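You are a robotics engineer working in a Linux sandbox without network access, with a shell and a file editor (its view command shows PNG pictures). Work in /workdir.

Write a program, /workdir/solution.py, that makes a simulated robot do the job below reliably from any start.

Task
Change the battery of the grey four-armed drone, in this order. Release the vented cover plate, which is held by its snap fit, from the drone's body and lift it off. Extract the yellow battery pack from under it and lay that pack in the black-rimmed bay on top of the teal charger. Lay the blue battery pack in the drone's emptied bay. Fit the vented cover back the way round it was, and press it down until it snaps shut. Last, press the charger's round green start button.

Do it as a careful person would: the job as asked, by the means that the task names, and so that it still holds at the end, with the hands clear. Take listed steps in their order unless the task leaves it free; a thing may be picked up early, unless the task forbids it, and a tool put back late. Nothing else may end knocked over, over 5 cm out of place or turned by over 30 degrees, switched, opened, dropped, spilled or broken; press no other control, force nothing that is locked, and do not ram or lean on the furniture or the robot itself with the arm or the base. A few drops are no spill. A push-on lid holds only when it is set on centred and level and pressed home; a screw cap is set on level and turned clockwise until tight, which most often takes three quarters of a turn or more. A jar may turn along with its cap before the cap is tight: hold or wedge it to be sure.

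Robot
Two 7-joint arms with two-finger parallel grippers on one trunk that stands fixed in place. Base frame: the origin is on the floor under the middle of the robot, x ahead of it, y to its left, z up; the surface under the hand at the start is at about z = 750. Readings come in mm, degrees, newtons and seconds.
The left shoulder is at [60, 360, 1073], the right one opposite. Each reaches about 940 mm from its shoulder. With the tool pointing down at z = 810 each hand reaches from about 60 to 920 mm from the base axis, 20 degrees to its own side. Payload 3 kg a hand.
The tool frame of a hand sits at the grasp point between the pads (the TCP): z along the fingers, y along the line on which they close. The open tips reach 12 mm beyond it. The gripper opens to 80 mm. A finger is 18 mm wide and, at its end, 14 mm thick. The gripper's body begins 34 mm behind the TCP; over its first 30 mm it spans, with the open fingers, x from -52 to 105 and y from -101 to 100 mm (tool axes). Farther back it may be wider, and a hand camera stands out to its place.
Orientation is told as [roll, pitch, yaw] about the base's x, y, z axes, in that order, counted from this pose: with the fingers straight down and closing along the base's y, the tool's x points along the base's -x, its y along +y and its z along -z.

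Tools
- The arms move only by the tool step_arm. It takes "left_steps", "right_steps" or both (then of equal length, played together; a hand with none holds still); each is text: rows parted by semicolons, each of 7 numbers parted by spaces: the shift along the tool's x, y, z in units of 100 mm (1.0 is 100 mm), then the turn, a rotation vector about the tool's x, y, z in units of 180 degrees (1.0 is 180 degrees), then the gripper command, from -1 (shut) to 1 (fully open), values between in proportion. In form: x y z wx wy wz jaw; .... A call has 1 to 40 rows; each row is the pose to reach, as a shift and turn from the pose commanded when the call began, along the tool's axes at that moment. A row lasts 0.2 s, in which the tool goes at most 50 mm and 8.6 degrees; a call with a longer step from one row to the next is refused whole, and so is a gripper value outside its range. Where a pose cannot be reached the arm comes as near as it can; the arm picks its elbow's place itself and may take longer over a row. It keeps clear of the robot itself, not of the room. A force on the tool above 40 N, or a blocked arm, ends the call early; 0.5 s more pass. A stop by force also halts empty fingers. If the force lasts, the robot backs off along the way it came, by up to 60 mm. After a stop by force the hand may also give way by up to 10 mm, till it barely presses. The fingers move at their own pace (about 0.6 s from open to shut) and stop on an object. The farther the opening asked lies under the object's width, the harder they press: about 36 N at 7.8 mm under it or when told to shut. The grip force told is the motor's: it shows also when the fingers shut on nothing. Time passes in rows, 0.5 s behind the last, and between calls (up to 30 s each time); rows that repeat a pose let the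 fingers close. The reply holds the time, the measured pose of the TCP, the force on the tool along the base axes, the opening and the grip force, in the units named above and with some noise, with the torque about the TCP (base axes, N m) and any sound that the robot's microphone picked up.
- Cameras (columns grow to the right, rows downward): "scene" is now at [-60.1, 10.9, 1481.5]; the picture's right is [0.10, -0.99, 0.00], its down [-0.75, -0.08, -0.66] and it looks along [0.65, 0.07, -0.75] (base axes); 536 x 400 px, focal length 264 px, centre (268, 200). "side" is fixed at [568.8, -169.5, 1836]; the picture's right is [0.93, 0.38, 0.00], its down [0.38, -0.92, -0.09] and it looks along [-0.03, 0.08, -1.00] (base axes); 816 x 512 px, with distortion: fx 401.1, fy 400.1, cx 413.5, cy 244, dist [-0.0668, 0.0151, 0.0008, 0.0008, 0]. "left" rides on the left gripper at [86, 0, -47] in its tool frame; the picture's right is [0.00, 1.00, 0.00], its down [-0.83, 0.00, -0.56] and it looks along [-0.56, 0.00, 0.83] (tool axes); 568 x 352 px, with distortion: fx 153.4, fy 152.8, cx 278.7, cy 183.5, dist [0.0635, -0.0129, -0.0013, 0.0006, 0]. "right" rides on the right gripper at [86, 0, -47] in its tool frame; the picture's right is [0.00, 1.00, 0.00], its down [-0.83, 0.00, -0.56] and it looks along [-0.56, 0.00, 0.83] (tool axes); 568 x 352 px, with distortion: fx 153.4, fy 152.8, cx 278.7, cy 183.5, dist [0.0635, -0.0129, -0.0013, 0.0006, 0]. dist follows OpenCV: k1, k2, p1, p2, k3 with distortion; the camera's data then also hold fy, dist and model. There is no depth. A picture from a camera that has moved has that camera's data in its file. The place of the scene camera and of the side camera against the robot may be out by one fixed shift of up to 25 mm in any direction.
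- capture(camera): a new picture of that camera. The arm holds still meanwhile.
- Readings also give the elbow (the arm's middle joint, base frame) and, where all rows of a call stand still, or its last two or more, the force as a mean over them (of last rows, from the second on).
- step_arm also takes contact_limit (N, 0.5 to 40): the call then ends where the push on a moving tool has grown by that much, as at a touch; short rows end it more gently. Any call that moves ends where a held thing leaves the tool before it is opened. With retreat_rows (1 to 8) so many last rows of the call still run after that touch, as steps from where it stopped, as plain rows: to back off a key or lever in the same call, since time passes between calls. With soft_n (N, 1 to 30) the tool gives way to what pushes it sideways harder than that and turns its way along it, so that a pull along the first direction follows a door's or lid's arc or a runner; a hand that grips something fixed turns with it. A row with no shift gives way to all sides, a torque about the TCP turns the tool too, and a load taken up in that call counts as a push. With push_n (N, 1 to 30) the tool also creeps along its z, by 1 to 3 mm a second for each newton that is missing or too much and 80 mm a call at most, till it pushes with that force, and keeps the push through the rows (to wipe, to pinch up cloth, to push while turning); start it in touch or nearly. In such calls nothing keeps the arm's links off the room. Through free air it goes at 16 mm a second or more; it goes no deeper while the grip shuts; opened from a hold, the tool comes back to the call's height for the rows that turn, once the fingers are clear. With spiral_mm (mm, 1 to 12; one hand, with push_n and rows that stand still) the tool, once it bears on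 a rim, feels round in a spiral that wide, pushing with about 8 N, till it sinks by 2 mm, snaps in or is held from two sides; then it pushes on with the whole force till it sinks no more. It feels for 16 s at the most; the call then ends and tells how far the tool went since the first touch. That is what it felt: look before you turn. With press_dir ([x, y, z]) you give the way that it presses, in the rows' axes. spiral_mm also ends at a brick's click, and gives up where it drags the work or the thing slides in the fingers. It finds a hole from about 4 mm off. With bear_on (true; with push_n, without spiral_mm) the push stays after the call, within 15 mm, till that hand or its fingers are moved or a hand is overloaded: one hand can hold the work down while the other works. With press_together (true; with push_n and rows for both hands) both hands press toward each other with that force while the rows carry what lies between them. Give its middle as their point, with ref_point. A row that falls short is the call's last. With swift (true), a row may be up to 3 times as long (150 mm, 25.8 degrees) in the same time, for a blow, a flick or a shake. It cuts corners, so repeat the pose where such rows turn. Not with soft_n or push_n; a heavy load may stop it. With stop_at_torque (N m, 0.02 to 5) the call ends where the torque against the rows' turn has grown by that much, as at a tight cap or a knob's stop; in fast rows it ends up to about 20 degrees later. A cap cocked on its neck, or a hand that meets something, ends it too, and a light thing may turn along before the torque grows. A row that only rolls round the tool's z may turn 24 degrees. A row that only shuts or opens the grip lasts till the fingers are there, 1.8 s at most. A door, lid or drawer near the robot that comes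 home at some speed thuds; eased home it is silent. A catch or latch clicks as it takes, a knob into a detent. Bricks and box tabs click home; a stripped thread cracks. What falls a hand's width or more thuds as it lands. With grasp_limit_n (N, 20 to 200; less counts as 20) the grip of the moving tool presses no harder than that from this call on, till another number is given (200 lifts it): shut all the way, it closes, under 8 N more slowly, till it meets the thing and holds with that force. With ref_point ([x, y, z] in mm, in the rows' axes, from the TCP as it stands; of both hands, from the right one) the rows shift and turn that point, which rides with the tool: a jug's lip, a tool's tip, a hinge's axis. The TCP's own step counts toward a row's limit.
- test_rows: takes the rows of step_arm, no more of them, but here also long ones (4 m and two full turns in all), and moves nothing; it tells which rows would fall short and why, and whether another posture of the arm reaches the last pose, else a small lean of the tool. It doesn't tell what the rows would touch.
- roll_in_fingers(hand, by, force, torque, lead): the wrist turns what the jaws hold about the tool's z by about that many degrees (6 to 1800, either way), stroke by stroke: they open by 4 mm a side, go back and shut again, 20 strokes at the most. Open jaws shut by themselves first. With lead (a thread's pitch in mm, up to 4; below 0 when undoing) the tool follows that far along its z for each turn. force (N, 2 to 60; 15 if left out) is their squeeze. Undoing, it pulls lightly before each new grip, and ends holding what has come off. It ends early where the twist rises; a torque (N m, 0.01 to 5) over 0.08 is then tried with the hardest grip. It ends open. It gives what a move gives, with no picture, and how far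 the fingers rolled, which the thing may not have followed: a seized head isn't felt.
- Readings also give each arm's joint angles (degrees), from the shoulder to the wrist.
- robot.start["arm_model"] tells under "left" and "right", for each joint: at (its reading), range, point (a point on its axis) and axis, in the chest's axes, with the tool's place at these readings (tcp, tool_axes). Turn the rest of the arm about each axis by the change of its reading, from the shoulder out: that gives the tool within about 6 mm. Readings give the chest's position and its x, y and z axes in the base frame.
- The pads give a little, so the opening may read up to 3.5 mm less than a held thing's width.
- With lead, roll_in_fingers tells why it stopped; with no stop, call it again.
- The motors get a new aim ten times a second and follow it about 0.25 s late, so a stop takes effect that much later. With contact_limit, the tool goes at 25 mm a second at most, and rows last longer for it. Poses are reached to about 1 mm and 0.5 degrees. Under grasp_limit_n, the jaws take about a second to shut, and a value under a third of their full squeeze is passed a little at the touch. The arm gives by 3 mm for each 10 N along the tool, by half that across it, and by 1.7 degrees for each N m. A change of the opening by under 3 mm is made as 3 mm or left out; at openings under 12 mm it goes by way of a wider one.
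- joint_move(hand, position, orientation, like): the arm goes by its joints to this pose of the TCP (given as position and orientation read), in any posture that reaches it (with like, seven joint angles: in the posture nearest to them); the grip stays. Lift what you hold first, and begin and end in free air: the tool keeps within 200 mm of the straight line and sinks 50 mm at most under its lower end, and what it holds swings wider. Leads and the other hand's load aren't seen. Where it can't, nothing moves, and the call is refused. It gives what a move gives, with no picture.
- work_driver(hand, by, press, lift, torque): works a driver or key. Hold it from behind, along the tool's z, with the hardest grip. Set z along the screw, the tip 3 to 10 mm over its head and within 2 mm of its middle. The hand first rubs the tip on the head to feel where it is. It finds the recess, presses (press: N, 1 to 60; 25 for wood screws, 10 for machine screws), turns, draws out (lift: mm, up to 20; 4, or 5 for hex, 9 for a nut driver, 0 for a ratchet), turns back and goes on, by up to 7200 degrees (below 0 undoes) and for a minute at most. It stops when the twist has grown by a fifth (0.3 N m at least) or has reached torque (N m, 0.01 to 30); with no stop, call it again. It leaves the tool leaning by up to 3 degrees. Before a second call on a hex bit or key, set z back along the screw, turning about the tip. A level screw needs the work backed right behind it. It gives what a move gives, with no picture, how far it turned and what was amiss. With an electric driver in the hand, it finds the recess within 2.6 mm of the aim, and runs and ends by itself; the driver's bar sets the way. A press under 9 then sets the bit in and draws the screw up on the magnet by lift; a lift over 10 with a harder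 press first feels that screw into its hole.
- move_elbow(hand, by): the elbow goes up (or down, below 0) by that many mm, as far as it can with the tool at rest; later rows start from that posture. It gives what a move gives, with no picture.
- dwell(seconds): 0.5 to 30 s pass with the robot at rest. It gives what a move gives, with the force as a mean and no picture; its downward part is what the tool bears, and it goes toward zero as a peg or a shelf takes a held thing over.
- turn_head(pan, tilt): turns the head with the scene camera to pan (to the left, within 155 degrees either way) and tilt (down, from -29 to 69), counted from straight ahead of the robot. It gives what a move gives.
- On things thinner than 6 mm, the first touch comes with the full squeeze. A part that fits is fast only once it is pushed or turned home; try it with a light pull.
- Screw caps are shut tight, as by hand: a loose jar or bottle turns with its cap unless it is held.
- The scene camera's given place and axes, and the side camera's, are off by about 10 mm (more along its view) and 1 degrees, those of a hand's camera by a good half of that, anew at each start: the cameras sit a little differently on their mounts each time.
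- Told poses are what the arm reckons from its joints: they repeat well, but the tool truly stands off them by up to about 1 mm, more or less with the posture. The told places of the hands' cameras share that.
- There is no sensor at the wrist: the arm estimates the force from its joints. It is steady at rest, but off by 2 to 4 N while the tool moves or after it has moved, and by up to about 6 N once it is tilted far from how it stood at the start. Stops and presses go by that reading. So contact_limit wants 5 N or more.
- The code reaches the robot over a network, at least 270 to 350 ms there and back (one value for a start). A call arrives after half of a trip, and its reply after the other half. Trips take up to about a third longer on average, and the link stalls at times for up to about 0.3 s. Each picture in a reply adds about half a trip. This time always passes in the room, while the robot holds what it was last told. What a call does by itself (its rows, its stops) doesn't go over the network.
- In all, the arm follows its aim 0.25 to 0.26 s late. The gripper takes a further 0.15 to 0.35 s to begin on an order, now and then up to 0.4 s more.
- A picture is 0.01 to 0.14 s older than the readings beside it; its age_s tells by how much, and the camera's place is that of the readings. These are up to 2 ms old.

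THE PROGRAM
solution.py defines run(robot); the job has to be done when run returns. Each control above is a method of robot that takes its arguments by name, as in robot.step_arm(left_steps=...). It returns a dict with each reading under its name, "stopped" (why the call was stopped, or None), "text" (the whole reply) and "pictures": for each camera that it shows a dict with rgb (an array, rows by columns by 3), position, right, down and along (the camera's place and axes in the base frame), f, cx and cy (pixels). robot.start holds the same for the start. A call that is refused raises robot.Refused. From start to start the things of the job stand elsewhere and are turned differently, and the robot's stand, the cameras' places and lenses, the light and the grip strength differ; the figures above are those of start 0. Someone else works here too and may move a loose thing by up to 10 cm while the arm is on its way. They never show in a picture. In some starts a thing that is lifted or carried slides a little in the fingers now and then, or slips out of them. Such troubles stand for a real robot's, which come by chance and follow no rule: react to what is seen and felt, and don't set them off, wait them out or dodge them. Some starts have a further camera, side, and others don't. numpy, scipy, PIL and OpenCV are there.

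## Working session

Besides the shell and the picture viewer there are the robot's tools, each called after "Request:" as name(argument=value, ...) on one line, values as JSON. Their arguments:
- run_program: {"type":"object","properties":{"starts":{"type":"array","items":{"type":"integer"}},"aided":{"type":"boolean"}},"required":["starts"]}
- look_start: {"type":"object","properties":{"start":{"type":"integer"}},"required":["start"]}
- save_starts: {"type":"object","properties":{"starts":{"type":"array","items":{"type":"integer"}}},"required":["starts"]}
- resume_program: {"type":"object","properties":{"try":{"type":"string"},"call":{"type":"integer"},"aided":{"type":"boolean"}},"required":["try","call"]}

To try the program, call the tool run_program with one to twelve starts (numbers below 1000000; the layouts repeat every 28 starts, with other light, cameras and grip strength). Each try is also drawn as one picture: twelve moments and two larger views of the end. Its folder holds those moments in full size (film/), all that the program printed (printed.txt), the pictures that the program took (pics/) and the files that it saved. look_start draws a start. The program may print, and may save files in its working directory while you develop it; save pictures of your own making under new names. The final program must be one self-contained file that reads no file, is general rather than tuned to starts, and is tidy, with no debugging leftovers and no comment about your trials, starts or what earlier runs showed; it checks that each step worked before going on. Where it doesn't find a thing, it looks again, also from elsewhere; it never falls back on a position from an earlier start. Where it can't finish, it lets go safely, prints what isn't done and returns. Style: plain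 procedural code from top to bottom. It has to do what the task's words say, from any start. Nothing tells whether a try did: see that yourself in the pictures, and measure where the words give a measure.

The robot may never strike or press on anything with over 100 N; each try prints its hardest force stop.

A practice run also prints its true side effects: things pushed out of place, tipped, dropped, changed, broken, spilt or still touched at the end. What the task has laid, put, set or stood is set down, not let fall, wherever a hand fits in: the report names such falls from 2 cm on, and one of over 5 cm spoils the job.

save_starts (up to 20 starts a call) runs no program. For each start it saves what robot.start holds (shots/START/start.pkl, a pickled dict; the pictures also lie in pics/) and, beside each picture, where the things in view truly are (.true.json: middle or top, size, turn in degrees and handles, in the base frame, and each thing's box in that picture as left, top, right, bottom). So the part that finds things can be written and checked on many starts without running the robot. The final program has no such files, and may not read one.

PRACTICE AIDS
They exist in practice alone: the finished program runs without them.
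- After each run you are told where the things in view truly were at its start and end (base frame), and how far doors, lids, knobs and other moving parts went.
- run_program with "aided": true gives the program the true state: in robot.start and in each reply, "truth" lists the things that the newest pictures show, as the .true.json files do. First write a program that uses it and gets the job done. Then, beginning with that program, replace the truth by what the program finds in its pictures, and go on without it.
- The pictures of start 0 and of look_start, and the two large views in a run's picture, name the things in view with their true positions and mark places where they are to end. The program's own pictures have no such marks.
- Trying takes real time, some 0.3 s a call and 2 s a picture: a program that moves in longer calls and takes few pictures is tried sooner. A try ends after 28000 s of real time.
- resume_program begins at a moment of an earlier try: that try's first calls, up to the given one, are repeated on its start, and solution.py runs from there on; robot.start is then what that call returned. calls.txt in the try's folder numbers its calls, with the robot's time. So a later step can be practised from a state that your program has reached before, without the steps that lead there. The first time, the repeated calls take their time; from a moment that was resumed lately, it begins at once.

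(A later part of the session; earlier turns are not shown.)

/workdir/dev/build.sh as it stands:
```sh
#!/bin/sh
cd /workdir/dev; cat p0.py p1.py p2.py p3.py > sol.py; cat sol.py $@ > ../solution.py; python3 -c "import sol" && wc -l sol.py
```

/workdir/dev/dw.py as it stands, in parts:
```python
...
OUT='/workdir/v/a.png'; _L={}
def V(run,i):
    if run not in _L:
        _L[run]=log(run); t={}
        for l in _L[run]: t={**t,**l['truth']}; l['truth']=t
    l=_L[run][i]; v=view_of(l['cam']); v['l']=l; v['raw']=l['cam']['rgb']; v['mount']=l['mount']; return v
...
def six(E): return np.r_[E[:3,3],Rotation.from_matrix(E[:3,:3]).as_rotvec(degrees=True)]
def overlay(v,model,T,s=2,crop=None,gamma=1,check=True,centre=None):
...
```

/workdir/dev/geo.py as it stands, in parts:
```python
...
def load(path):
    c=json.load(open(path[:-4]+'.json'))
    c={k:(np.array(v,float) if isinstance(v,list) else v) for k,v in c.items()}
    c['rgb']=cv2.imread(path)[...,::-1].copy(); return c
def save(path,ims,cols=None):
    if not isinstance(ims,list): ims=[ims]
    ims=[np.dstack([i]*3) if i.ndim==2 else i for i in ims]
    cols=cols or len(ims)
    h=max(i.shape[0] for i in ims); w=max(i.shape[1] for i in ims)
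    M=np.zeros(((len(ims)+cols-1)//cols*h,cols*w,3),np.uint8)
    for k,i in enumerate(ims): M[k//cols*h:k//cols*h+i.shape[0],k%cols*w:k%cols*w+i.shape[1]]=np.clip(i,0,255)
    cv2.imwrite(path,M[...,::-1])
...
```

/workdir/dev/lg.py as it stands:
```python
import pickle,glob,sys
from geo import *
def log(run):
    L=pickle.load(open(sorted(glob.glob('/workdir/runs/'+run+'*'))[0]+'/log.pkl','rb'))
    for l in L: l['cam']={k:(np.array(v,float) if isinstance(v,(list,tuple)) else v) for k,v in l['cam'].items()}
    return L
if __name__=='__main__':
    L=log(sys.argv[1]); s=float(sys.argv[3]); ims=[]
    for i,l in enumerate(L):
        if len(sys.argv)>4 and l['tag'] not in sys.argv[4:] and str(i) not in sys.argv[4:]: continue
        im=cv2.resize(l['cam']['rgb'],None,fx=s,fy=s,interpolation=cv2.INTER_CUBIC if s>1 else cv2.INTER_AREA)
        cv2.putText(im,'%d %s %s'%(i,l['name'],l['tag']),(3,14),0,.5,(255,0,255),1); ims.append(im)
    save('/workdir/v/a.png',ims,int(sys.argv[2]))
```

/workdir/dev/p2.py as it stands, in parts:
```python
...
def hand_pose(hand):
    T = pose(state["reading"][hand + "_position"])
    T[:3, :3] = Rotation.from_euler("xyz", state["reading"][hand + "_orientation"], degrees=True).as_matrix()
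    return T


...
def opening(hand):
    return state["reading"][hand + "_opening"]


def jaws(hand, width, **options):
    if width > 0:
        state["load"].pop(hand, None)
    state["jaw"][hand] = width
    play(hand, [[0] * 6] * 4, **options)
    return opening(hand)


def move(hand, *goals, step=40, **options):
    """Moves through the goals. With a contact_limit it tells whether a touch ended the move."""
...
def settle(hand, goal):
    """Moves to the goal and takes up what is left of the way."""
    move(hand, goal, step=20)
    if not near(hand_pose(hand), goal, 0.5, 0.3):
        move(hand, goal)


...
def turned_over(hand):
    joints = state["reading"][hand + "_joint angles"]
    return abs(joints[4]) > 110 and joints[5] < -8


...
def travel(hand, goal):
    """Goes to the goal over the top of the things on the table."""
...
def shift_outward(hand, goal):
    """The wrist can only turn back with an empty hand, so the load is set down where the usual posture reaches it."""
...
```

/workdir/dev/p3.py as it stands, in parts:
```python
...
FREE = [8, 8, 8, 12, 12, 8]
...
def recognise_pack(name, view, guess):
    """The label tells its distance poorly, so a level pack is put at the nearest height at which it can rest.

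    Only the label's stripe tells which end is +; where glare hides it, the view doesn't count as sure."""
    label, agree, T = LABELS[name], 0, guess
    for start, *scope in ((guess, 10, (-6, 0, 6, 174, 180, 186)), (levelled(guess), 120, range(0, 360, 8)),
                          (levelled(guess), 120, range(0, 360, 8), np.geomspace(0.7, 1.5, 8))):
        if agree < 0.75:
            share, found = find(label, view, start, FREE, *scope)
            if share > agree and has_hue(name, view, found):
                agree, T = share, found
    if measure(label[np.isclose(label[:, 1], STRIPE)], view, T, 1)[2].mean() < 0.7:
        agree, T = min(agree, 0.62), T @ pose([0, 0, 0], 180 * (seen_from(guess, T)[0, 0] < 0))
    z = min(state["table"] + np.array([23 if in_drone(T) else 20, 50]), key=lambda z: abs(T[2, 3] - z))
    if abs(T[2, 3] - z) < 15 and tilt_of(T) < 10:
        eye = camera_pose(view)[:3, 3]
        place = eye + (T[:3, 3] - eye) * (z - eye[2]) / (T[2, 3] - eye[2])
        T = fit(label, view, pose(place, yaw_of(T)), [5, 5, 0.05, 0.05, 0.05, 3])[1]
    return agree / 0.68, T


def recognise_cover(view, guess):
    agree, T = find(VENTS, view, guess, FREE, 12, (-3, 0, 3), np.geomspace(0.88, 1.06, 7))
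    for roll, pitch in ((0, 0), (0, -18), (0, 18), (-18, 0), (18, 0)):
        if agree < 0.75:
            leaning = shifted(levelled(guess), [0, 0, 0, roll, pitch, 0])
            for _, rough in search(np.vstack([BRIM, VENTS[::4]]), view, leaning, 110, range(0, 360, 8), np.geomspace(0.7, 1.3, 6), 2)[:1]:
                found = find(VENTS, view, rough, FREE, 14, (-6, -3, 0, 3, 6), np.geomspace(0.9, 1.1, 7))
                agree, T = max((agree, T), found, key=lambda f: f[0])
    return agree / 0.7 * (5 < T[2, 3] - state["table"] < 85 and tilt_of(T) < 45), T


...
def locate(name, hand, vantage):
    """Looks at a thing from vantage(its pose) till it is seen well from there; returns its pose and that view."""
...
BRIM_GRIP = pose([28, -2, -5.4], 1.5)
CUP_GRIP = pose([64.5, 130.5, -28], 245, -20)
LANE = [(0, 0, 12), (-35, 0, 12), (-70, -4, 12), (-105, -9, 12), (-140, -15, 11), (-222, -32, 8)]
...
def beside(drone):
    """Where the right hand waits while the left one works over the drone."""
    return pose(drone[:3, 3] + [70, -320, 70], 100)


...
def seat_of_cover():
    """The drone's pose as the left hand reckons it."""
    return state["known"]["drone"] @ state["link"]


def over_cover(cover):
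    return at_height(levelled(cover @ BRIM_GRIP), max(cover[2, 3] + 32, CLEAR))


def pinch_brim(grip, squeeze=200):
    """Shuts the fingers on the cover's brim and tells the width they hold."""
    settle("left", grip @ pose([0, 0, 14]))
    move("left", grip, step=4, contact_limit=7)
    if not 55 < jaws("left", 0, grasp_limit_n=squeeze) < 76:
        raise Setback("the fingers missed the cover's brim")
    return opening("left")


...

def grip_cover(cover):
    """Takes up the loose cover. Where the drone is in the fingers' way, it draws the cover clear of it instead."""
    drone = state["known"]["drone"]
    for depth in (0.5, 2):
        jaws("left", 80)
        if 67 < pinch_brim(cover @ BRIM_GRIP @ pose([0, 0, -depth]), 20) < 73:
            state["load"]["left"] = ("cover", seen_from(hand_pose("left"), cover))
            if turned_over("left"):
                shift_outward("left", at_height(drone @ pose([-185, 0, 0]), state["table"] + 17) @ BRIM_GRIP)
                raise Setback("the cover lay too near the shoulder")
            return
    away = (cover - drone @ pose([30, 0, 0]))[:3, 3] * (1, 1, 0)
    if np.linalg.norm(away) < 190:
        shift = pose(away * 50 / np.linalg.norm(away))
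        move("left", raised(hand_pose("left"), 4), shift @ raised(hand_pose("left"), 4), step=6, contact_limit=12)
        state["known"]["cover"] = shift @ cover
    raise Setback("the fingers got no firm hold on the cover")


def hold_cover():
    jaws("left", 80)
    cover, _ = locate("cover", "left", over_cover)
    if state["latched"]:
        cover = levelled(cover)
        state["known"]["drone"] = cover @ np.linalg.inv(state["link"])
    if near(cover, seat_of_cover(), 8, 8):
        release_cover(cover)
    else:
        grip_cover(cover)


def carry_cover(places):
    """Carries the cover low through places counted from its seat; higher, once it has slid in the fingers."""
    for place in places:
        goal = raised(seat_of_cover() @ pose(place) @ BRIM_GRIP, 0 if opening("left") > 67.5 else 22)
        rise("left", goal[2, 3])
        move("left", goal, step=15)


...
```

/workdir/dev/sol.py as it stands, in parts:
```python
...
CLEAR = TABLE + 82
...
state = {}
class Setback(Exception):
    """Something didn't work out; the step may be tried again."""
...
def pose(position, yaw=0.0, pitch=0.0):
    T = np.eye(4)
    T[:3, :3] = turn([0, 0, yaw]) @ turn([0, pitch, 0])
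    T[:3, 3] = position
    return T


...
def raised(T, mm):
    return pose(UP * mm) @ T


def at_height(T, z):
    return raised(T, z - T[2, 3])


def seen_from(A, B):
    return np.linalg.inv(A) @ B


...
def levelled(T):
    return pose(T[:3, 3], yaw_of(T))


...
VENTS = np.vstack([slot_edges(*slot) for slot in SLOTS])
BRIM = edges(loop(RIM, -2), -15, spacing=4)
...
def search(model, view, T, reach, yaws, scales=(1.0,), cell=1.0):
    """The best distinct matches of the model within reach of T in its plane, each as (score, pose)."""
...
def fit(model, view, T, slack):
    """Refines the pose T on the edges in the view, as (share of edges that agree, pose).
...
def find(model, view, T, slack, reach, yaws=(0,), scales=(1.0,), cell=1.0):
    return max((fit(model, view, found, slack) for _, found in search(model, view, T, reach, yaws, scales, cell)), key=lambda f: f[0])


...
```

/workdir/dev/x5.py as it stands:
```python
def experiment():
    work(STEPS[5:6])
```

Request:
resume_program(try="031_start28", call=115, aided=true)

```text
start 28: the program ran to its end; ended at 227 s after 28 calls; force stops 0; side effects: none; picture: runs/036_start28/film.png
truly, at the start (base frame, mm): drone frame middle [415.0, 187.0, 780.0], turned -90.0 degrees; yellow battery pack middle [415.0, 169.0, 790.0], turned -90.0 degrees; charger bay top [862.0, -344.0, 780.0], turned -90.0 degrees; blue battery pack middle [359.0, -134.0, 760.0], turned 113.0 degrees; charger start button middle [796.0, -420.0, 782.0], slid to -0.0 (shut 0.0, open 2.0); brushless motor middle [548.0, -332.0, 762.0], turned -70.0 degrees; brushless motor middle [562.0, -381.0, 762.0], turned -25.0 degrees; brushless motor middle [599.0, -334.0, 762.0], turned 60.0 degrees; brushless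 motor middle [581.0, -426.0, 762.0], turned -170.0 degrees; space key middle [615.0, 167.0, 755.0], slid to -0.0 (shut 0.0, open 1.0); letter n key middle [633.0, 159.0, 756.0], slid to -0.0 (shut 0.0, open 1.0); letter b key middle [632.0, 177.0, 756.0], slid to -0.0 (shut 0.0, open 1.0); letter m key middle [634.0, 140.0, 756.0], slid to -0.0 (shut 0.0, open 1.0); letter h key middle [651.0, 169.0, 757.0], slid to -0.0 (shut 0.0, open 1.0); letter j key middle [651.0, 150.0, 757.0], slid to -0.0 (shut 0.0, open 1.0); letter v key middle [632.0, 196.0, 756.0], slid to -0.0 (shut 0.0, open 1.0)
truly, at the end (base frame, mm): drone frame middle [414.0, 187.0, 780.0], turned -90.0 degrees; yellow battery pack middle [862.0, -345.0, 790.0], turned -90.0 degrees; charger bay top [862.0, -344.0, 780.0], turned -90.0 degrees; blue battery pack middle [413.0, 172.0, 763.0], turned -102.0 degrees; drone battery bay top [414.0, 170.0, 753.0], turned -102.0 degrees; charger start button middle [796.0, -420.0, 782.0], slid to -0.0 (shut 0.0, open 2.0); keypad point key middle [624.0, -81.0, 755.0], slid to -0.0 (shut 0.0, open 1.0); keypad enter key middle [634.0, -99.0, 756.0], slid to -0.0 (shut 0.0, open 1.0); wireless mouse middle [664.0, -143.0, 765.0], turned -87.0 degrees; keypad zero key middle [623.0, -53.0, 755.0], slid to -0.0 (shut 0.0, open 1.0); keypad three key middle [642.0, -80.0, 756.0], slid to -0.0 (shut 0.0, open 1.0); keypad two key middle [641.0, -62.0, 756.0], slid to -0.0 (shut 0.0, open 1.0); keypad plus key middle [661.0, -98.0, 757.0], slid to -0.0 (shut 0.0, open 1.0); brushless motor middle [548.0, -332.0, 762.0], turned -70.0 degrees; keypad six key middle [660.0, -79.0, 757.0], slid to -0.0 (shut 0.0, open 1.0); keypad one key middle [641.0, -43.0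, 756.0], slid to -0.0 (shut 0.0, open 1.0)
truly, parts that move: charger start button slides from 0 (shut) to 2 (open) mm: -0 at the start, -0 to -0 on the way, -0 at the end; space key slides from 0 (shut) to 1 (open) mm: -0 at the start, -0 to -0 on the way, -0 at the end; letter n key slides from 0 (shut) to 1 (open) mm: -0 at the start, -0 to -0 on the way, -0 at the end; letter b key slides from 0 (shut) to 1 (open) mm: -0 at the start, -0 to -0 on the way, -0 at the end; letter m key slides from 0 (shut) to 1 (open) mm: -0 at the start, -0 to -0 on the way, -0 at the end; letter h key slides from 0 (shut) to 1 (open) mm: -0 at the start, -0 to -0 on the way, -0 at the end; letter j key slides from 0 (shut) to 1 (open) mm: -0 at the start, -0 to -0 on the way, -0 at the end; letter v key slides from 0 (shut) to 1 (open) mm: -0 at the start, -0 to -0 on the way, -0 at the end
The battery is changed and the charger started.
```

```bash
cd /workdir/dev; python3 c.py 036 28 "." 24 | cut -c1-110; python3 res.py 031_start33 115 x5.py >/dev/null
```

```text
== snap the cover back on @115
116 L 422 367 807.7|0 -0 -100  o68.8  
118 R 418 196 845.0|0 0 78  o33.2  
119 right #0 y[862,-345,790] -90 t0 b[413,172,763] -102 t0 d[414,170,753] -102 t v[434,396,805] -91 t1
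 (drone) -> 1.82 [ 413.2 170.8 803.6 -0. -0. -101.7] 0.7s
121 R 485 -149 874.2|0 -0 100  o33.2  
122 L 420 282 810.0|-0 -0 -101  o68.8  
123 L 419 247 811.3|0 0 -101  o68.8  
124 L 417 211 810.9|-0 0 -101  o68.8  
125 L 414 176 810.9|-0 -0 -100  o68.8  
126 L 406 142 811.2|0 0 -101  o68.8  
127 left #1 v[418,172,808] -91 t1
 cover_in_hand() -> [-28.7 1.7 5.7 0.6 -0.1 -2.9] 2.1s
128 L 407 142 810.6|-0 -0 -99  o68.8  
129 L 408 141 810.9|-0 0 -99  o68.8  
130 left #2 v[419,170,808] -90 t1
 cover_in_hand() -> [-28.2 2.4 5.8 0.5 -0. -2.9] 2.4s
131 L 408 142 800.0|-1 -0 -99  o68.8  force on the tool changed b
132 L 408 142 800.0|-1 -0 -99  o79.8  
133 L 407 142 831.1|-1 -0 -99  o79.8  
135 L 407 142 836.9|-0 0 -101  o79.8  
136 left #3 v[419,171,797] -89 t0
 (cover) -> 1.35 [ 414.1 169.3 805.9 0. -0.1 -102. ] 0.7s
137 L 407 142 837.0|-0 0 -101  o0.0  
```

Request:
resume_program(try="031_start33", call=115, aided=true)

```text
start 33: the program ran to its end; ended at 296 s after 72 calls; force stops 1, the hardest at 40 N; side effects: none; picture: runs/037_start33/film.png
truly, at the start (base frame, mm): drone frame middle [365.0, 187.0, 780.0], turned -90.0 degrees; yellow battery pack middle [365.0, 169.0, 790.0], turned -90.0 degrees; charger bay top [812.0, -344.0, 780.0], turned -90.0 degrees; blue battery pack middle [437.0, -207.0, 760.0], turned 23.0 degrees; drone battery bay top [365.0, 169.0, 753.0], turned -102.0 degrees; charger start button middle [746.0, -420.0, 782.0], slid to -0.0 (shut 0.0, open 2.0); vented cover middle [369.0, 171.0, 796.0], turned -90.0 degrees; space key middle [565.0, 167.0, 755.0], slid to -0.0 (shut 0.0, open 1.0); letter n key middle [583.0, 159.0, 756.0], slid to -0.0 (shut 0.0, open 1.0); letter m key middle [584.0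, 141.0, 756.0], slid to -0.0 (shut 0.0, open 1.0); letter b key middle [582.0, 177.0, 756.0], slid to -0.0 (shut 0.0, open 1.0); comma key middle [584.0, 122.0, 756.0], slid to -0.0 (shut 0.0, open 1.0); right alt key middle [567.0, 98.0, 755.0], slid to -0.0 (shut 0.0, open 1.0); letter v key middle [582.0, 196.0, 756.0], slid to -0.0 (shut 0.0, open 1.0); letter j key middle [601.0, 150.0, 757.0], slid to -0.0 (shut 0.0, open 1.0); letter h key middle [601.0, 169.0, 757.0], slid to -0.0 (shut 0.0, open 1.0)
truly, at the end (base frame, mm): drone frame middle [364.0, 187.0, 780.0], turned -89.0 degrees; yellow battery pack middle [812.0, -344.0, 790.0], turned -90.0 degrees; charger bay top [812.0, -344.0, 780.0], turned -90.0 degrees; blue battery pack middle [364.0, 171.0, 763.0], turned -101.0 degrees; drone battery bay top [364.0, 170.0, 753.0], turned -102.0 degrees; charger start button middle [746.0, -420.0, 782.0], slid to -0.0 (shut 0.0, open 2.0); keypad point key middle [574.0, -80.0, 755.0], slid to -0.0 (shut 0.0, open 1.0); keypad enter key middle [584.0, -99.0, 756.0], slid to -0.0 (shut 0.0, open 1.0); wireless mouse middle [614.0, -143.0, 765.0], turned -87.0 degrees; keypad zero key middle [573.0, -53.0, 755.0], slid to -0.0 (shut 0.0, open 1.0); keypad three key middle [592.0, -80.0, 756.0], slid to -0.0 (shut 0.0, open 1.0); keypad two key middle [591.0, -61.0, 756.0], slid to -0.0 (shut 0.0, open 1.0); keypad plus key middle [611.0, -98.0, 757.0], slid to -0.0 (shut 0.0, open 1.0); brushless motor middle [498.0, -332.0, 762.0], turned -70.0 degrees; keypad six key middle [610.0, -79.0, 757.0], slid to -0.0 (shut 0.0, open 1.0); keypad one key middle [591.0, -43.0, 756.0], slid to -0.0 (shut 0.0, open 1.0)
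truly, parts that move: charger start button slides from 0 (shut) to 2 (open) mm: -0 at the start, -0 to -0 on the way, -0 at the end; space key slides from 0 (shut) to 1 (open) mm: -0 at the start, -0 to -0 on the way, -0 at the end; letter n key slides from 0 (shut) to 1 (open) mm: -0 at the start, -0 to -0 on the way, -0 at the end; letter m key slides from 0 (shut) to 1 (open) mm: -0 at the start, -0 to -0 on the way, -0 at the end; letter b key slides from 0 (shut) to 1 (open) mm: -0 at the start, -0 to -0 on the way, -0 at the end; comma key slides from 0 (shut) to 1 (open) mm: -0 at the start, -0 to -0 on the way, -0 at the end; right alt key slides from 0 (shut) to 1 (open) mm: -0 at the start, -0 to -0 on the way, -0 at the end; letter v key slides from 0 (shut) to 1 (open) mm: -0 at the start, -0 to -0 on the way, -0 at the end
Trying to snap the cover back on: the cover slipped out of the fingers.
Trying to snap the cover back on: the cover slipped out of the fingers.
Trying to snap the cover back on: the cover slipped out of the fingers.
The battery is changed and the charger started.
```

```bash
cd /workdir/dev; python3 c.py 037 33 "." 80 | grep -v "^[0-9]* R" | cut -c1-105 | head -72
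```

```text
== snap the cover back on @115
116 L 373 364 806.5|0 -0 -101  o69.2  
118 right #0 y[812,-344,790] -90 t0 b[364,170,763] -102 t0 d[364,169,753] -102 t v[385,394,802] -90 t0
 (drone) -> 1.81 [ 364.2 169.7 803.5 -0.1 -0.2 -103.1] 0.6s
121 L 373 365 809.5|0 -0 -101  o69.2  
122 L 372 281 809.4|0 -0 -101  o56.0  held thing left the tool; t
123 L 372 281 809.3|-0 0 -101  o0.0  
!! the cover slipped out of the fingers
== snap the cover back on @123
124 L 372 281 809.4|0 0 -101  o79.6  
125 L 373 281 831.2|-0 0 -101  o79.6  
127 left #1 v[381,329,758] -84 t0
 (cover) -> 1.35 [376.9 326.8 767.2 -0.2 -0.4 -96.3] 5.0s
128 L 372 281 831.3|-0 0 -101  o79.6  
129 L 372 299 776.1|-0 -0 -95  o79.6  
130 L 372 300 775.2|-0 -1 -95  o79.6  
131 L 372 299 762.4|0 -0 -95  o79.8  
132 L 371 299 762.4|-0 -0 -95  o72.6  force on the tool passed it
133 L 371 299 806.3|-0 -1 -95  o44.6  
134 L 373 365 806.3|0 -0 -101  o0.0  
!! the cover slipped out of the fingers
== snap the cover back on @134
135 L 373 365 806.1|0 -0 -101  o80.0  
136 L 373 365 832.1|0 -0 -101  o80.0  
138 left #2 b[364,171,763] -101 t0 d[364,170,753] -102 t
 (cover) -> 1.43 [376.7 327.2 767.3 0. 0.1 -96.4] 5.1s
140 L 370 299 831.7|-0 0 -95  o80.0  
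141 left #3
 (cover) -> 1.41 [376.6 327.1 767.2 -0.2 -0.1 -96.6] 0.7s
142 L 371 299 832.1|0 0 -95  o80.0  
143 L 372 299 775.0|-0 -0 -95  o80.0  
144 L 371 300 775.9|-0 0 -95  o80.0  
145 L 371 299 762.3|0 -0 -95  o79.8  
146 L 372 300 762.9|-0 -0 -95 F1,-1,7 o68.8  
147 L 371 300 792.5|-0 -0 -95  o48.5  held thing left the tool; t
148 L 371 300 792.5|-0 -0 -95  o0.0  
!! the cover slipped out of the fingers
== snap the cover back on @148
149 L 371 300 792.5|-0 -0 -95  o80.0  
150 L 371 300 832.1|-0 -0 -95  o80.0  
152 left #4 v[381,331,758] -86 t0
 (cover) -> 1.40 [376.2 328.3 767.2 -0.1 -0.2 -98. ] 0.6s
153 L 372 300 832.2|-0 -0 -95  o80.0  
154 L 370 300 775.0|0 -0 -96  o80.0  
155 L 370 302 775.2|-0 0 -97  o80.0  
156 L 370 300 762.7|-0 0 -96  o80.0  force on the tool changed b
157 L 370 301 762.7|-0 0 -96  o68.8  
158 L 370 300 806.1|-0 0 -96  o68.8  
159 L 374 365 806.1|-0 -0 -101  o68.8  
162 right #5 v[385,396,802] -91 t1
 (drone) -> 1.83 [ 364.7 170.4 803.4 -0.1 -0.2 -102.1] 0.4s
165 L 373 365 809.0|-0 -0 -101  o68.8  
166 L 370 281 809.5|0 -0 -100  o68.8  
167 L 370 247 810.3|0 -0 -100  o68.8  
168 L 368 211 811.2|0 -0 -100  o68.8  
169 L 364 176 810.2|0 -0 -100  o68.8  
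170 L 358 142 810.9|0 -0 -100  o68.8  
171 left #6 v[369,173,807] -90 t1
 cover_in_hand() -> [-30.1 1.7 4.8 1. -0.2 -2.5] 2.6s
172 L 359 139 811.9|-1 0 -99  o68.8  
173 L 359 139 811.7|-1 0 -99  o68.8  
174 left #7 v[370,170,808] -89 t0
 cover_in_hand() -> [-29.8 1.9 4.8 1. -0.2 -2.5] 3.2s
175 L 358 140 800.9|-1 0 -98  o68.8  force on the tool changed b
176 L 358 140 800.9|-1 0 -98  o79.8  
177 L 358 140 832.0|-1 0 -98  o79.8  
179 L 357 142 835.8|0 0 -100  o79.8  
180 left #8 v[369,171,797] -89 t0
 (cover) -> 1.33 [ 364.3 168.8 805.8 0.1 -0.3 -101.1] 0.8s
181 L 358 141 835.8|-0 0 -100  o0.0  
182 L 365 168 826.0|0 -0 -101  o0.0  
183 L 365 169 826.0|0 0 -101  o0.0  
```

```bash
cd /workdir/dev; cat > x4.py <<'E'
def experiment():
    h='left'; d=state['known']['drone']; travel('right',beside(d)); P=d@pose([-185,0,0])@BRIM_GRIP
    with suppress(Setback):
        move(h,at_height(P,790),step=15); move(h,at_height(P,762),step=5,contact_limit=6)
    jaws(h,80); state['known']['cover']=at_height(d@pose([-185,0,0]),767)
    for tips,limit in ((4,20),(5.5,20),(7,20),(9,20),(4,200),(5.5,200),(7,200),(9,200)):
        try:
            cover,_=locate('cover',h,over_cover); out=''; assert cover[2,3]<772
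            grip=cover@pose([28,-2,12-tips],1.5)
            settle(h,raised(grip,14)); move(h,grip,step=4,contact_limit=7); z=hand_pose(h)[2,3]
            o1=jaws(h,0,grasp_limit_n=limit); g=state['reading']['left_gripper_force']
            state['load'][h]=('cover',seen_from(hand_pose(h),cover))
            move(h,raised(grip,20),step=15); o2=opening(h); move(h,raised(grip,20)@pose([-30,0,0]),raised(grip,20),step=15)
            r=state['robot'].capture(camera='left'); print(tips,limit,'z%.1f g%.0f'%(z,g),o1,o2,opening(h),[(x['centre'][2],x['yaw'],x['tilt']) for x in r['truth'] if 'vented' in x['name']])
            move(h,raised(grip,-1),step=5,contact_limit=6); jaws(h,80)
        except Setback as e: print(tips,limit,out,str(e)[:80]); jaws(h,80)
E
python3 res.py 031_start33 115 x4.py >/dev/null
```

```text
(no output)
```

Request:
resume_program(try="031_start33", call=115, aided=true)

```text
start 33: the program ran to its end; ended at 403 s after 125 calls; force stops 4, the hardest at 40 N; side effects: none; picture: runs/038_start33/film.png
truly, at the start (base frame, mm): drone frame middle [365.0, 187.0, 780.0], turned -90.0 degrees; yellow battery pack middle [365.0, 169.0, 790.0], turned -90.0 degrees; charger bay top [812.0, -344.0, 780.0], turned -90.0 degrees; blue battery pack middle [437.0, -207.0, 760.0], turned 23.0 degrees; drone battery bay top [365.0, 169.0, 753.0], turned -102.0 degrees; charger start button middle [746.0, -420.0, 782.0], slid to -0.0 (shut 0.0, open 2.0); vented cover middle [369.0, 171.0, 796.0], turned -90.0 degrees; space key middle [565.0, 167.0, 755.0], slid to -0.0 (shut 0.0, open 1.0); letter n key middle [583.0, 159.0, 756.0], slid to -0.0 (shut 0.0, open 1.0); letter m key middle [584.0, 141.0, 756.0], slid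 to -0.0 (shut 0.0, open 1.0); letter b key middle [582.0, 177.0, 756.0], slid to -0.0 (shut 0.0, open 1.0); comma key middle [584.0, 122.0, 756.0], slid to -0.0 (shut 0.0, open 1.0); right alt key middle [567.0, 98.0, 755.0], slid to -0.0 (shut 0.0, open 1.0); letter v key middle [582.0, 196.0, 756.0], slid to -0.0 (shut 0.0, open 1.0); letter j key middle [601.0, 150.0, 757.0], slid to -0.0 (shut 0.0, open 1.0); letter h key middle [601.0, 169.0, 757.0], slid to -0.0 (shut 0.0, open 1.0)
truly, at the end (base frame, mm): drone frame middle [364.0, 186.0, 780.0], turned -90.0 degrees; yellow battery pack middle [812.0, -344.0, 790.0], turned -90.0 degrees; charger bay top [812.0, -344.0, 780.0], turned -90.0 degrees; blue battery pack middle [364.0, 170.0, 763.0], turned -102.0 degrees; drone battery bay top [364.0, 169.0, 753.0], turned -102.0 degrees; charger start button middle [746.0, -420.0, 782.0], slid to -0.0 (shut 0.0, open 2.0); vented cover middle [385.0, 394.0, 758.0], turned -94.0 degrees; spare drone shell middle [431.0, 512.0, 765.0], turned -82.0 degrees; red printed clip middle [439.0, 508.0, 763.0], turned -82.0 degrees; grey printed clip middle [421.0, 522.0, 762.0], turned -82.0 degrees; plastic spatula middle [278.0, 522.0, 761.0], turned 91.0 degrees; nylon belt pouch middle [526.0, 436.0, 766.0], turned -56.0 degrees; printed socket block middle [404.0, 533.0, 767.0], turned -83.0 degrees; small screwdriver middle [364.0, 526.0, 754.0], turned -105.0 degrees; keypad point key middle [574.0, -80.0, 755.0], slid to -0.0 (shut 0.0, open 1.0); pouch flap middle [568.0, 372.0, 769.0], turned to -0.0 degrees (shut 93.0, open 0.0)
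truly, parts that move: charger start button slides from 0 (shut) to 2 (open) mm: -0 at the start, -0 to -0 on the way, -0 at the end; space key slides from 0 (shut) to 1 (open) mm: -0 at the start, -0 to -0 on the way, -0 at the end; letter n key slides from 0 (shut) to 1 (open) mm: -0 at the start, -0 to -0 on the way, -0 at the end; letter m key slides from 0 (shut) to 1 (open) mm: -0 at the start, -0 to -0 on the way, -0 at the end; letter b key slides from 0 (shut) to 1 (open) mm: -0 at the start, -0 to -0 on the way, -0 at the end; comma key slides from 0 (shut) to 1 (open) mm: -0 at the start, -0 to -0 on the way, -0 at the end; right alt key slides from 0 (shut) to 1 (open) mm: -0 at the start, -0 to -0 on the way, -0 at the end; letter v key slides from 0 (shut) to 1 (open) mm: -0 at the start, -0 to -0 on the way, -0 at the end
4 20 z775.1 g17 56.8 56.8 56.8 [(778.0, -88.0, 0)]
5.5 20 z773.1 g17 58.1 58.1 58.1 [(778.0, -89.0, 0)]
7 20 z771.9 g17 59.9 59.7 59.7 [(778.0, -90.0, 0)]
9 20 z769.7 g19 61.2 60.0 60.0 [(776.0, -90.0, 0)]
4 200 z775.2 g28 56.2 56.0 56.0 [(778.0, -91.0, 0)]
5.5 200 z773.4 g29 57.6 57.6 57.6 [(778.0, -92.0, 0)]
7 200 z771.7 g26 57.4 57.2 57.2 [(776.0, -93.0, 0)]
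9 200 z770.7 g25 58.7 58.1 58.1 [(775.0, -94.0, 1)]
```

```bash
cd /workdir/dev; python3 c.py 038 33 "." 200 j | grep -v "^[0-9]* R" | cut -c1-120 > /tmp/o; head -24 /tmp/o; grep -B1 "passed it" /tmp/o; python3 - <<'E'
import json,glob
f=sorted(glob.glob('/workdir/shots/*/pics/*scene*.true.json'))
import itertools
seen={}
for p in sorted(glob.glob('/workdir/shots/*/pics/*.true.json')):
    d=json.load(open(p)); d=d if isinstance(d,list) else d.get('things',d)
    dr=[x for x in d if x['name']=='drone frame']
    if not dr: continue
    for x in d:
        c=x.get('centre')
        if c and 100<c[1]-dr[0]['centre'][1]<420 and -200<c[0]-dr[0]['centre'][0]<200 and x['name'] not in seen:
            seen[x['name']]=1; print(x['name'],[round(a-b) for a,b in zip(c,dr[0]['centre'][:2]+[0])],x.get('size'),x.get('yaw'))
E
```

```text
118 L 388 342 797.5|-0 -0 -102  o16.9 [15,6,-9,167,11,6,-106] held thing left the tool; t
119 L 388 342 797.4|-0 -0 -102  o0.0 [15,6,-9,167,11,6,-106] 
120 L 388 342 797.4|-0 -0 -102  o79.4 [15,6,-9,167,11,6,-106] 
121 L 388 342 831.6|-0 -0 -102  o79.4 [17,-2,-14,168,-1,14,-97] 
123 L 398 324 832.4|-0 -0 -102  o79.4 [19,-1,-13,166,0,14,-95] 
124 left #0 y[812,-344,790] -90 t0 b[364,170,763] -102 t0 d[364,169,753] -102 t v[389,389,758] -87 t0
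 (cover) -> 0.71 [398.6 367.4 768.7 0.5 -2.1 -99.3] 20.8s
127 L 397 323 857.2|-0 -0 -102  o79.4 [17,-7,-12,167,-4,20,-92] 
128 L joint 350 312 856.8|-1 -0 -102  o79.4 [43,12,-38,143,-162,-28,68] 
129 L 350 312 841.6|-1 -0 -102  o79.4 [40,15,-36,143,-159,-26,64] 
130 left #1
 (cover) -> 0.70 [367.8 343.2 762.5 -11.4 -3.5 81.7] 24.5s
133 L 350 313 857.4|-1 -0 -102  o79.4 [48,13,-45,144,-159,-28,64] 
134 L joint 446 334 857.2|0 -0 -102  o79.4 [17,0,-13,158,0,21,-97] 
135 L 446 334 832.1|0 -0 -102  o79.4 [17,4,-12,158,3,17,-100] 
136 left #2
 (cover) -> 1.38 [384.5 386.5 767.1 -0.1 -0.2 -99.1] 4.0s
138 L 425 373 832.5|0 0 -98  o79.4 [14,2,-16,162,1,15,-100] 
139 left #3
 (cover) -> 1.41 [384.5 386.7 767.1 -0.1 0. -99.2] 0.3s
140 L 377 359 788.4|0 0 -98  o79.4 [11,8,-7,168,12,3,-106] 
141 L 379 360 789.2|-0 -0 -98  o79.4 [9,8,-5,168,13,4,-107] 
142 L 378 359 775.1|0 -0 -98  o79.4 [4,11,0,167,16,0,-109] 
143 L 378 359 775.4|0 -0 -98  o56.8 [4,11,0,167,16,0,-109] 
199 left #12 v[387,395,778] -91 t0
200 L 375 365 775.9|0 -0 -101  o56.0 [26,13,-14,164,53,4,-142] force on the tool passed it
--
212 left #14 v[387,396,778] -92 t0
213 L 374 366 774.4|-0 -0 -102  o57.4 [32,14,-19,163,58,5,-146] force on the tool passed it
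--
220 L 374 366 771.7|-0 -0 -102  o80.0 [34,15,-20,162,62,6,-149] 
221 L 373 366 774.7|-0 -0 -102  o57.4 [36,14,-22,163,59,6,-147] force on the tool passed it
--
238 left #18 v[385,394,775] -94 t1
239 L 371 366 774.1|-0 -0 -104  o58.0 [36,14,-22,163,61,6,-150] force on the tool passed it
```

```bash
cd /workdir/dev; cat > u4.py <<'E'
from dw import *
import PIL.Image as I, time
state.update(table=750)
T=pose([384.5,386.5,767.1],-99.1)
ims=[overlay(V('038_start33',i),VENTS,T,1.3) for i in (0,1)]
I.fromarray(np.hstack(ims)).save(OUT)
g=pose([402,350,767],-102)
for i in (0,1):
    v=V('038_start33',i); print('true fit',fit(VENTS,v,T,FREE)[0])
    for s,F in search(np.vstack([BRIM, VENTS[::4]]), v, g, 110, range(0, 360, 8), np.geomspace(0.7, 1.3, 6), 2): print(round(s,2),six(F).round())
E
python3 u4.py
```

```text
true fit 0.8386243386243386
0.33 [367. 297. 754.   0.   0.  82.]
0.32 [374. 322. 769.   0.   0.  82.]
0.31 [369. 297. 754.   0.   0.  90.]
true fit 0.6693121693121693
0.31 [547. 307. 715.   0.   0.  90.]
0.3 [545. 325. 715.   0.   0.  90.]
0.3 [547. 307. 715.   0.   0.  98.]
```

View /workdir/v/a.png

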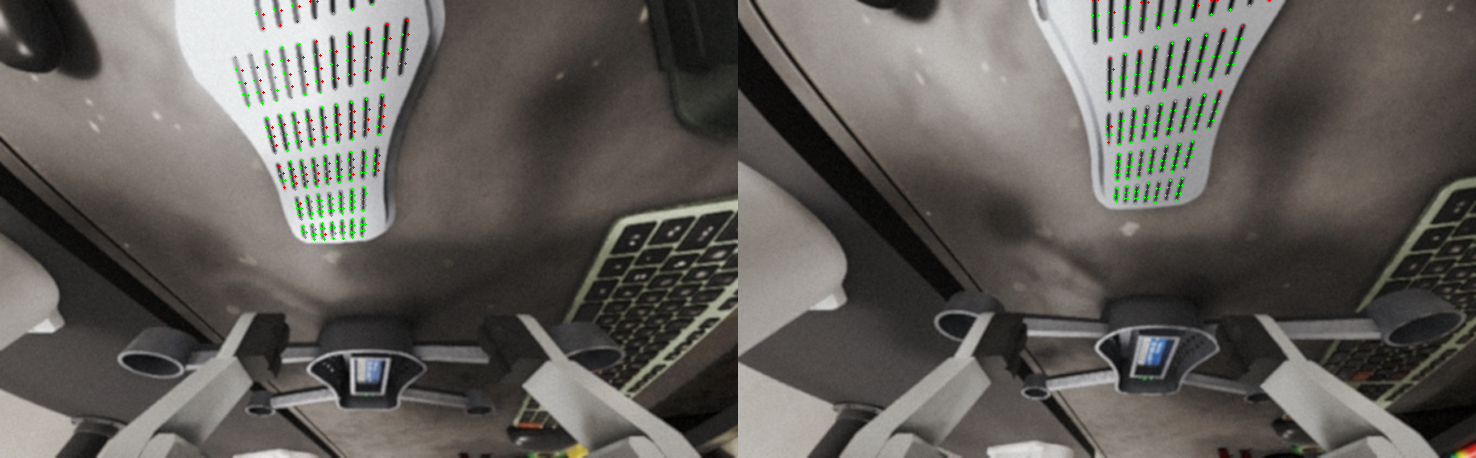

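```bash
cd /workdir/dev; python3 - <<'E'
def sub(f,a,b):
    s=open(f).read(); assert s.count(a)==1,(f,a,s.count(a)); open(f,'w').write(s.replace(a,b))
s=open('p3.py').read()
a=s.index('def grip_cover'); b=s.index('def hold_cover')
s=s[:a]+'''def grip_cover(cover):
    """Takes up the loose cover lightly by its top, since the fingers can't get below a brim that rests on something."""
    pinch_cover(cover @ TOP_GRIP, 20)
    state["load"]["left"] = ("cover", seen_from(hand_pose("left"), cover))
    if turned_over("left"):
        shift_outward("left", at_height(seat_of_cover() @ pose([-185, 0, 0]), state["table"] + 17) @ TOP_GRIP)
        raise Setback("the cover lay too near the shoulder")


'''+s[b:]
s=s.replace('pinch_brim','pinch_cover')
open('p3.py','w').write(s)
sub('p3.py','CUP_GRIP = ','TOP_GRIP = pose([28, -2, 6], 1.5)\nCUP_GRIP = ')
sub('p3.py','''    """Shuts the fingers on the cover's brim and tells the width they hold."""''','''    """Shuts the fingers on the cover and tells the width they hold."""''')
sub('p3.py','''    if not 55 < jaws("left", 0, grasp_limit_n=squeeze) < 76:
        raise Setback("the fingers missed the cover's brim")
    return opening("left")''','''    state["width"] = jaws("left", 0, grasp_limit_n=squeeze)
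    if not 53 < state["width"] < 76:
        raise Setback("the fingers missed the cover")
    return state["width"]''')
sub('p3.py','''        goal = raised(seat_of_cover() @ pose(place) @ BRIM_GRIP, 0 if opening("left") > 67.5 else 22)
''','''        slid = opening("left") < state["width"] - 2
        goal = raised(seat_of_cover() @ pose(place) @ np.linalg.inv(state["load"]["left"][1]), 22 * slid)
''')
sub('p3.py','''    return at_height(levelled(cover @ BRIM_GRIP), max(cover[2, 3] + 32, CLEAR))''','''    """A loose cover may be off its last known place, so it is looked at from farther back."""
    back = pose([0 if state["latched"] else -35, 0, 0])
    return at_height(levelled(cover @ BRIM_GRIP) @ back, max(cover[2, 3] + 32, CLEAR))''')
sub('p3.py','''    for roll, pitch in ((0, 0), (0, -18)''','''    if agree < 0.75:
        agree, T = find(VENTS, view, guess, FREE, 70, range(-24, 25, 3), np.geomspace(0.92, 1.06, 5))
    for roll, pitch in ((0, 0), (0, -18)''')
E
./build.sh dbg.py; cat > u4.py <<'E'
from dw import *
import time
state.update(table=750)
for run,i,g in (('038_start33',0,pose([402,350,770],-102)),('038_start33',1,pose([398,367,768],-99)),('037_start33',1,pose([378,308,770],-102)),('031_start33',25,pose([372,288,770],-102)),('029_start3',11,pose([372,288,770],-102)),('031_start28',26,pose([420,305,770],-102)),('031_start28',31,pose([432,391,775],-35)),('031_start28',32,pose([404,363,767],-24))):
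    t=time.time(); s,T=recognise_cover(V(run,i),g); print(run,i,round(s,2),six(T).round(),round(time.time()-t))
E
python3 u4.py
```

```text
1054 sol.py
038_start33 0 1.2 [384. 387. 767.  -0.  -0. -99.] 2
038_start33 1 0.96 [385. 387. 766.   0.  -1. -99.] 22
037_start33 1 1.35 [377. 327. 767.  -0.  -0. -96.] 2
031_start33 25 1.13 [360. 331. 767.  -1.   0. -98.] 2
029_start3 11 1.34 [ 386.  258.  793.  -19.  -25. -133.] 10
031_start28 26 0.0 [401. 352. 754.  12.  -3. -40.] 22
031_start28 31 0.0 [404. 363. 744.  -9.   5. -24.] 26
031_start28 32 0.0 [395. 377. 753.  -6.   2. -24.] 25
```

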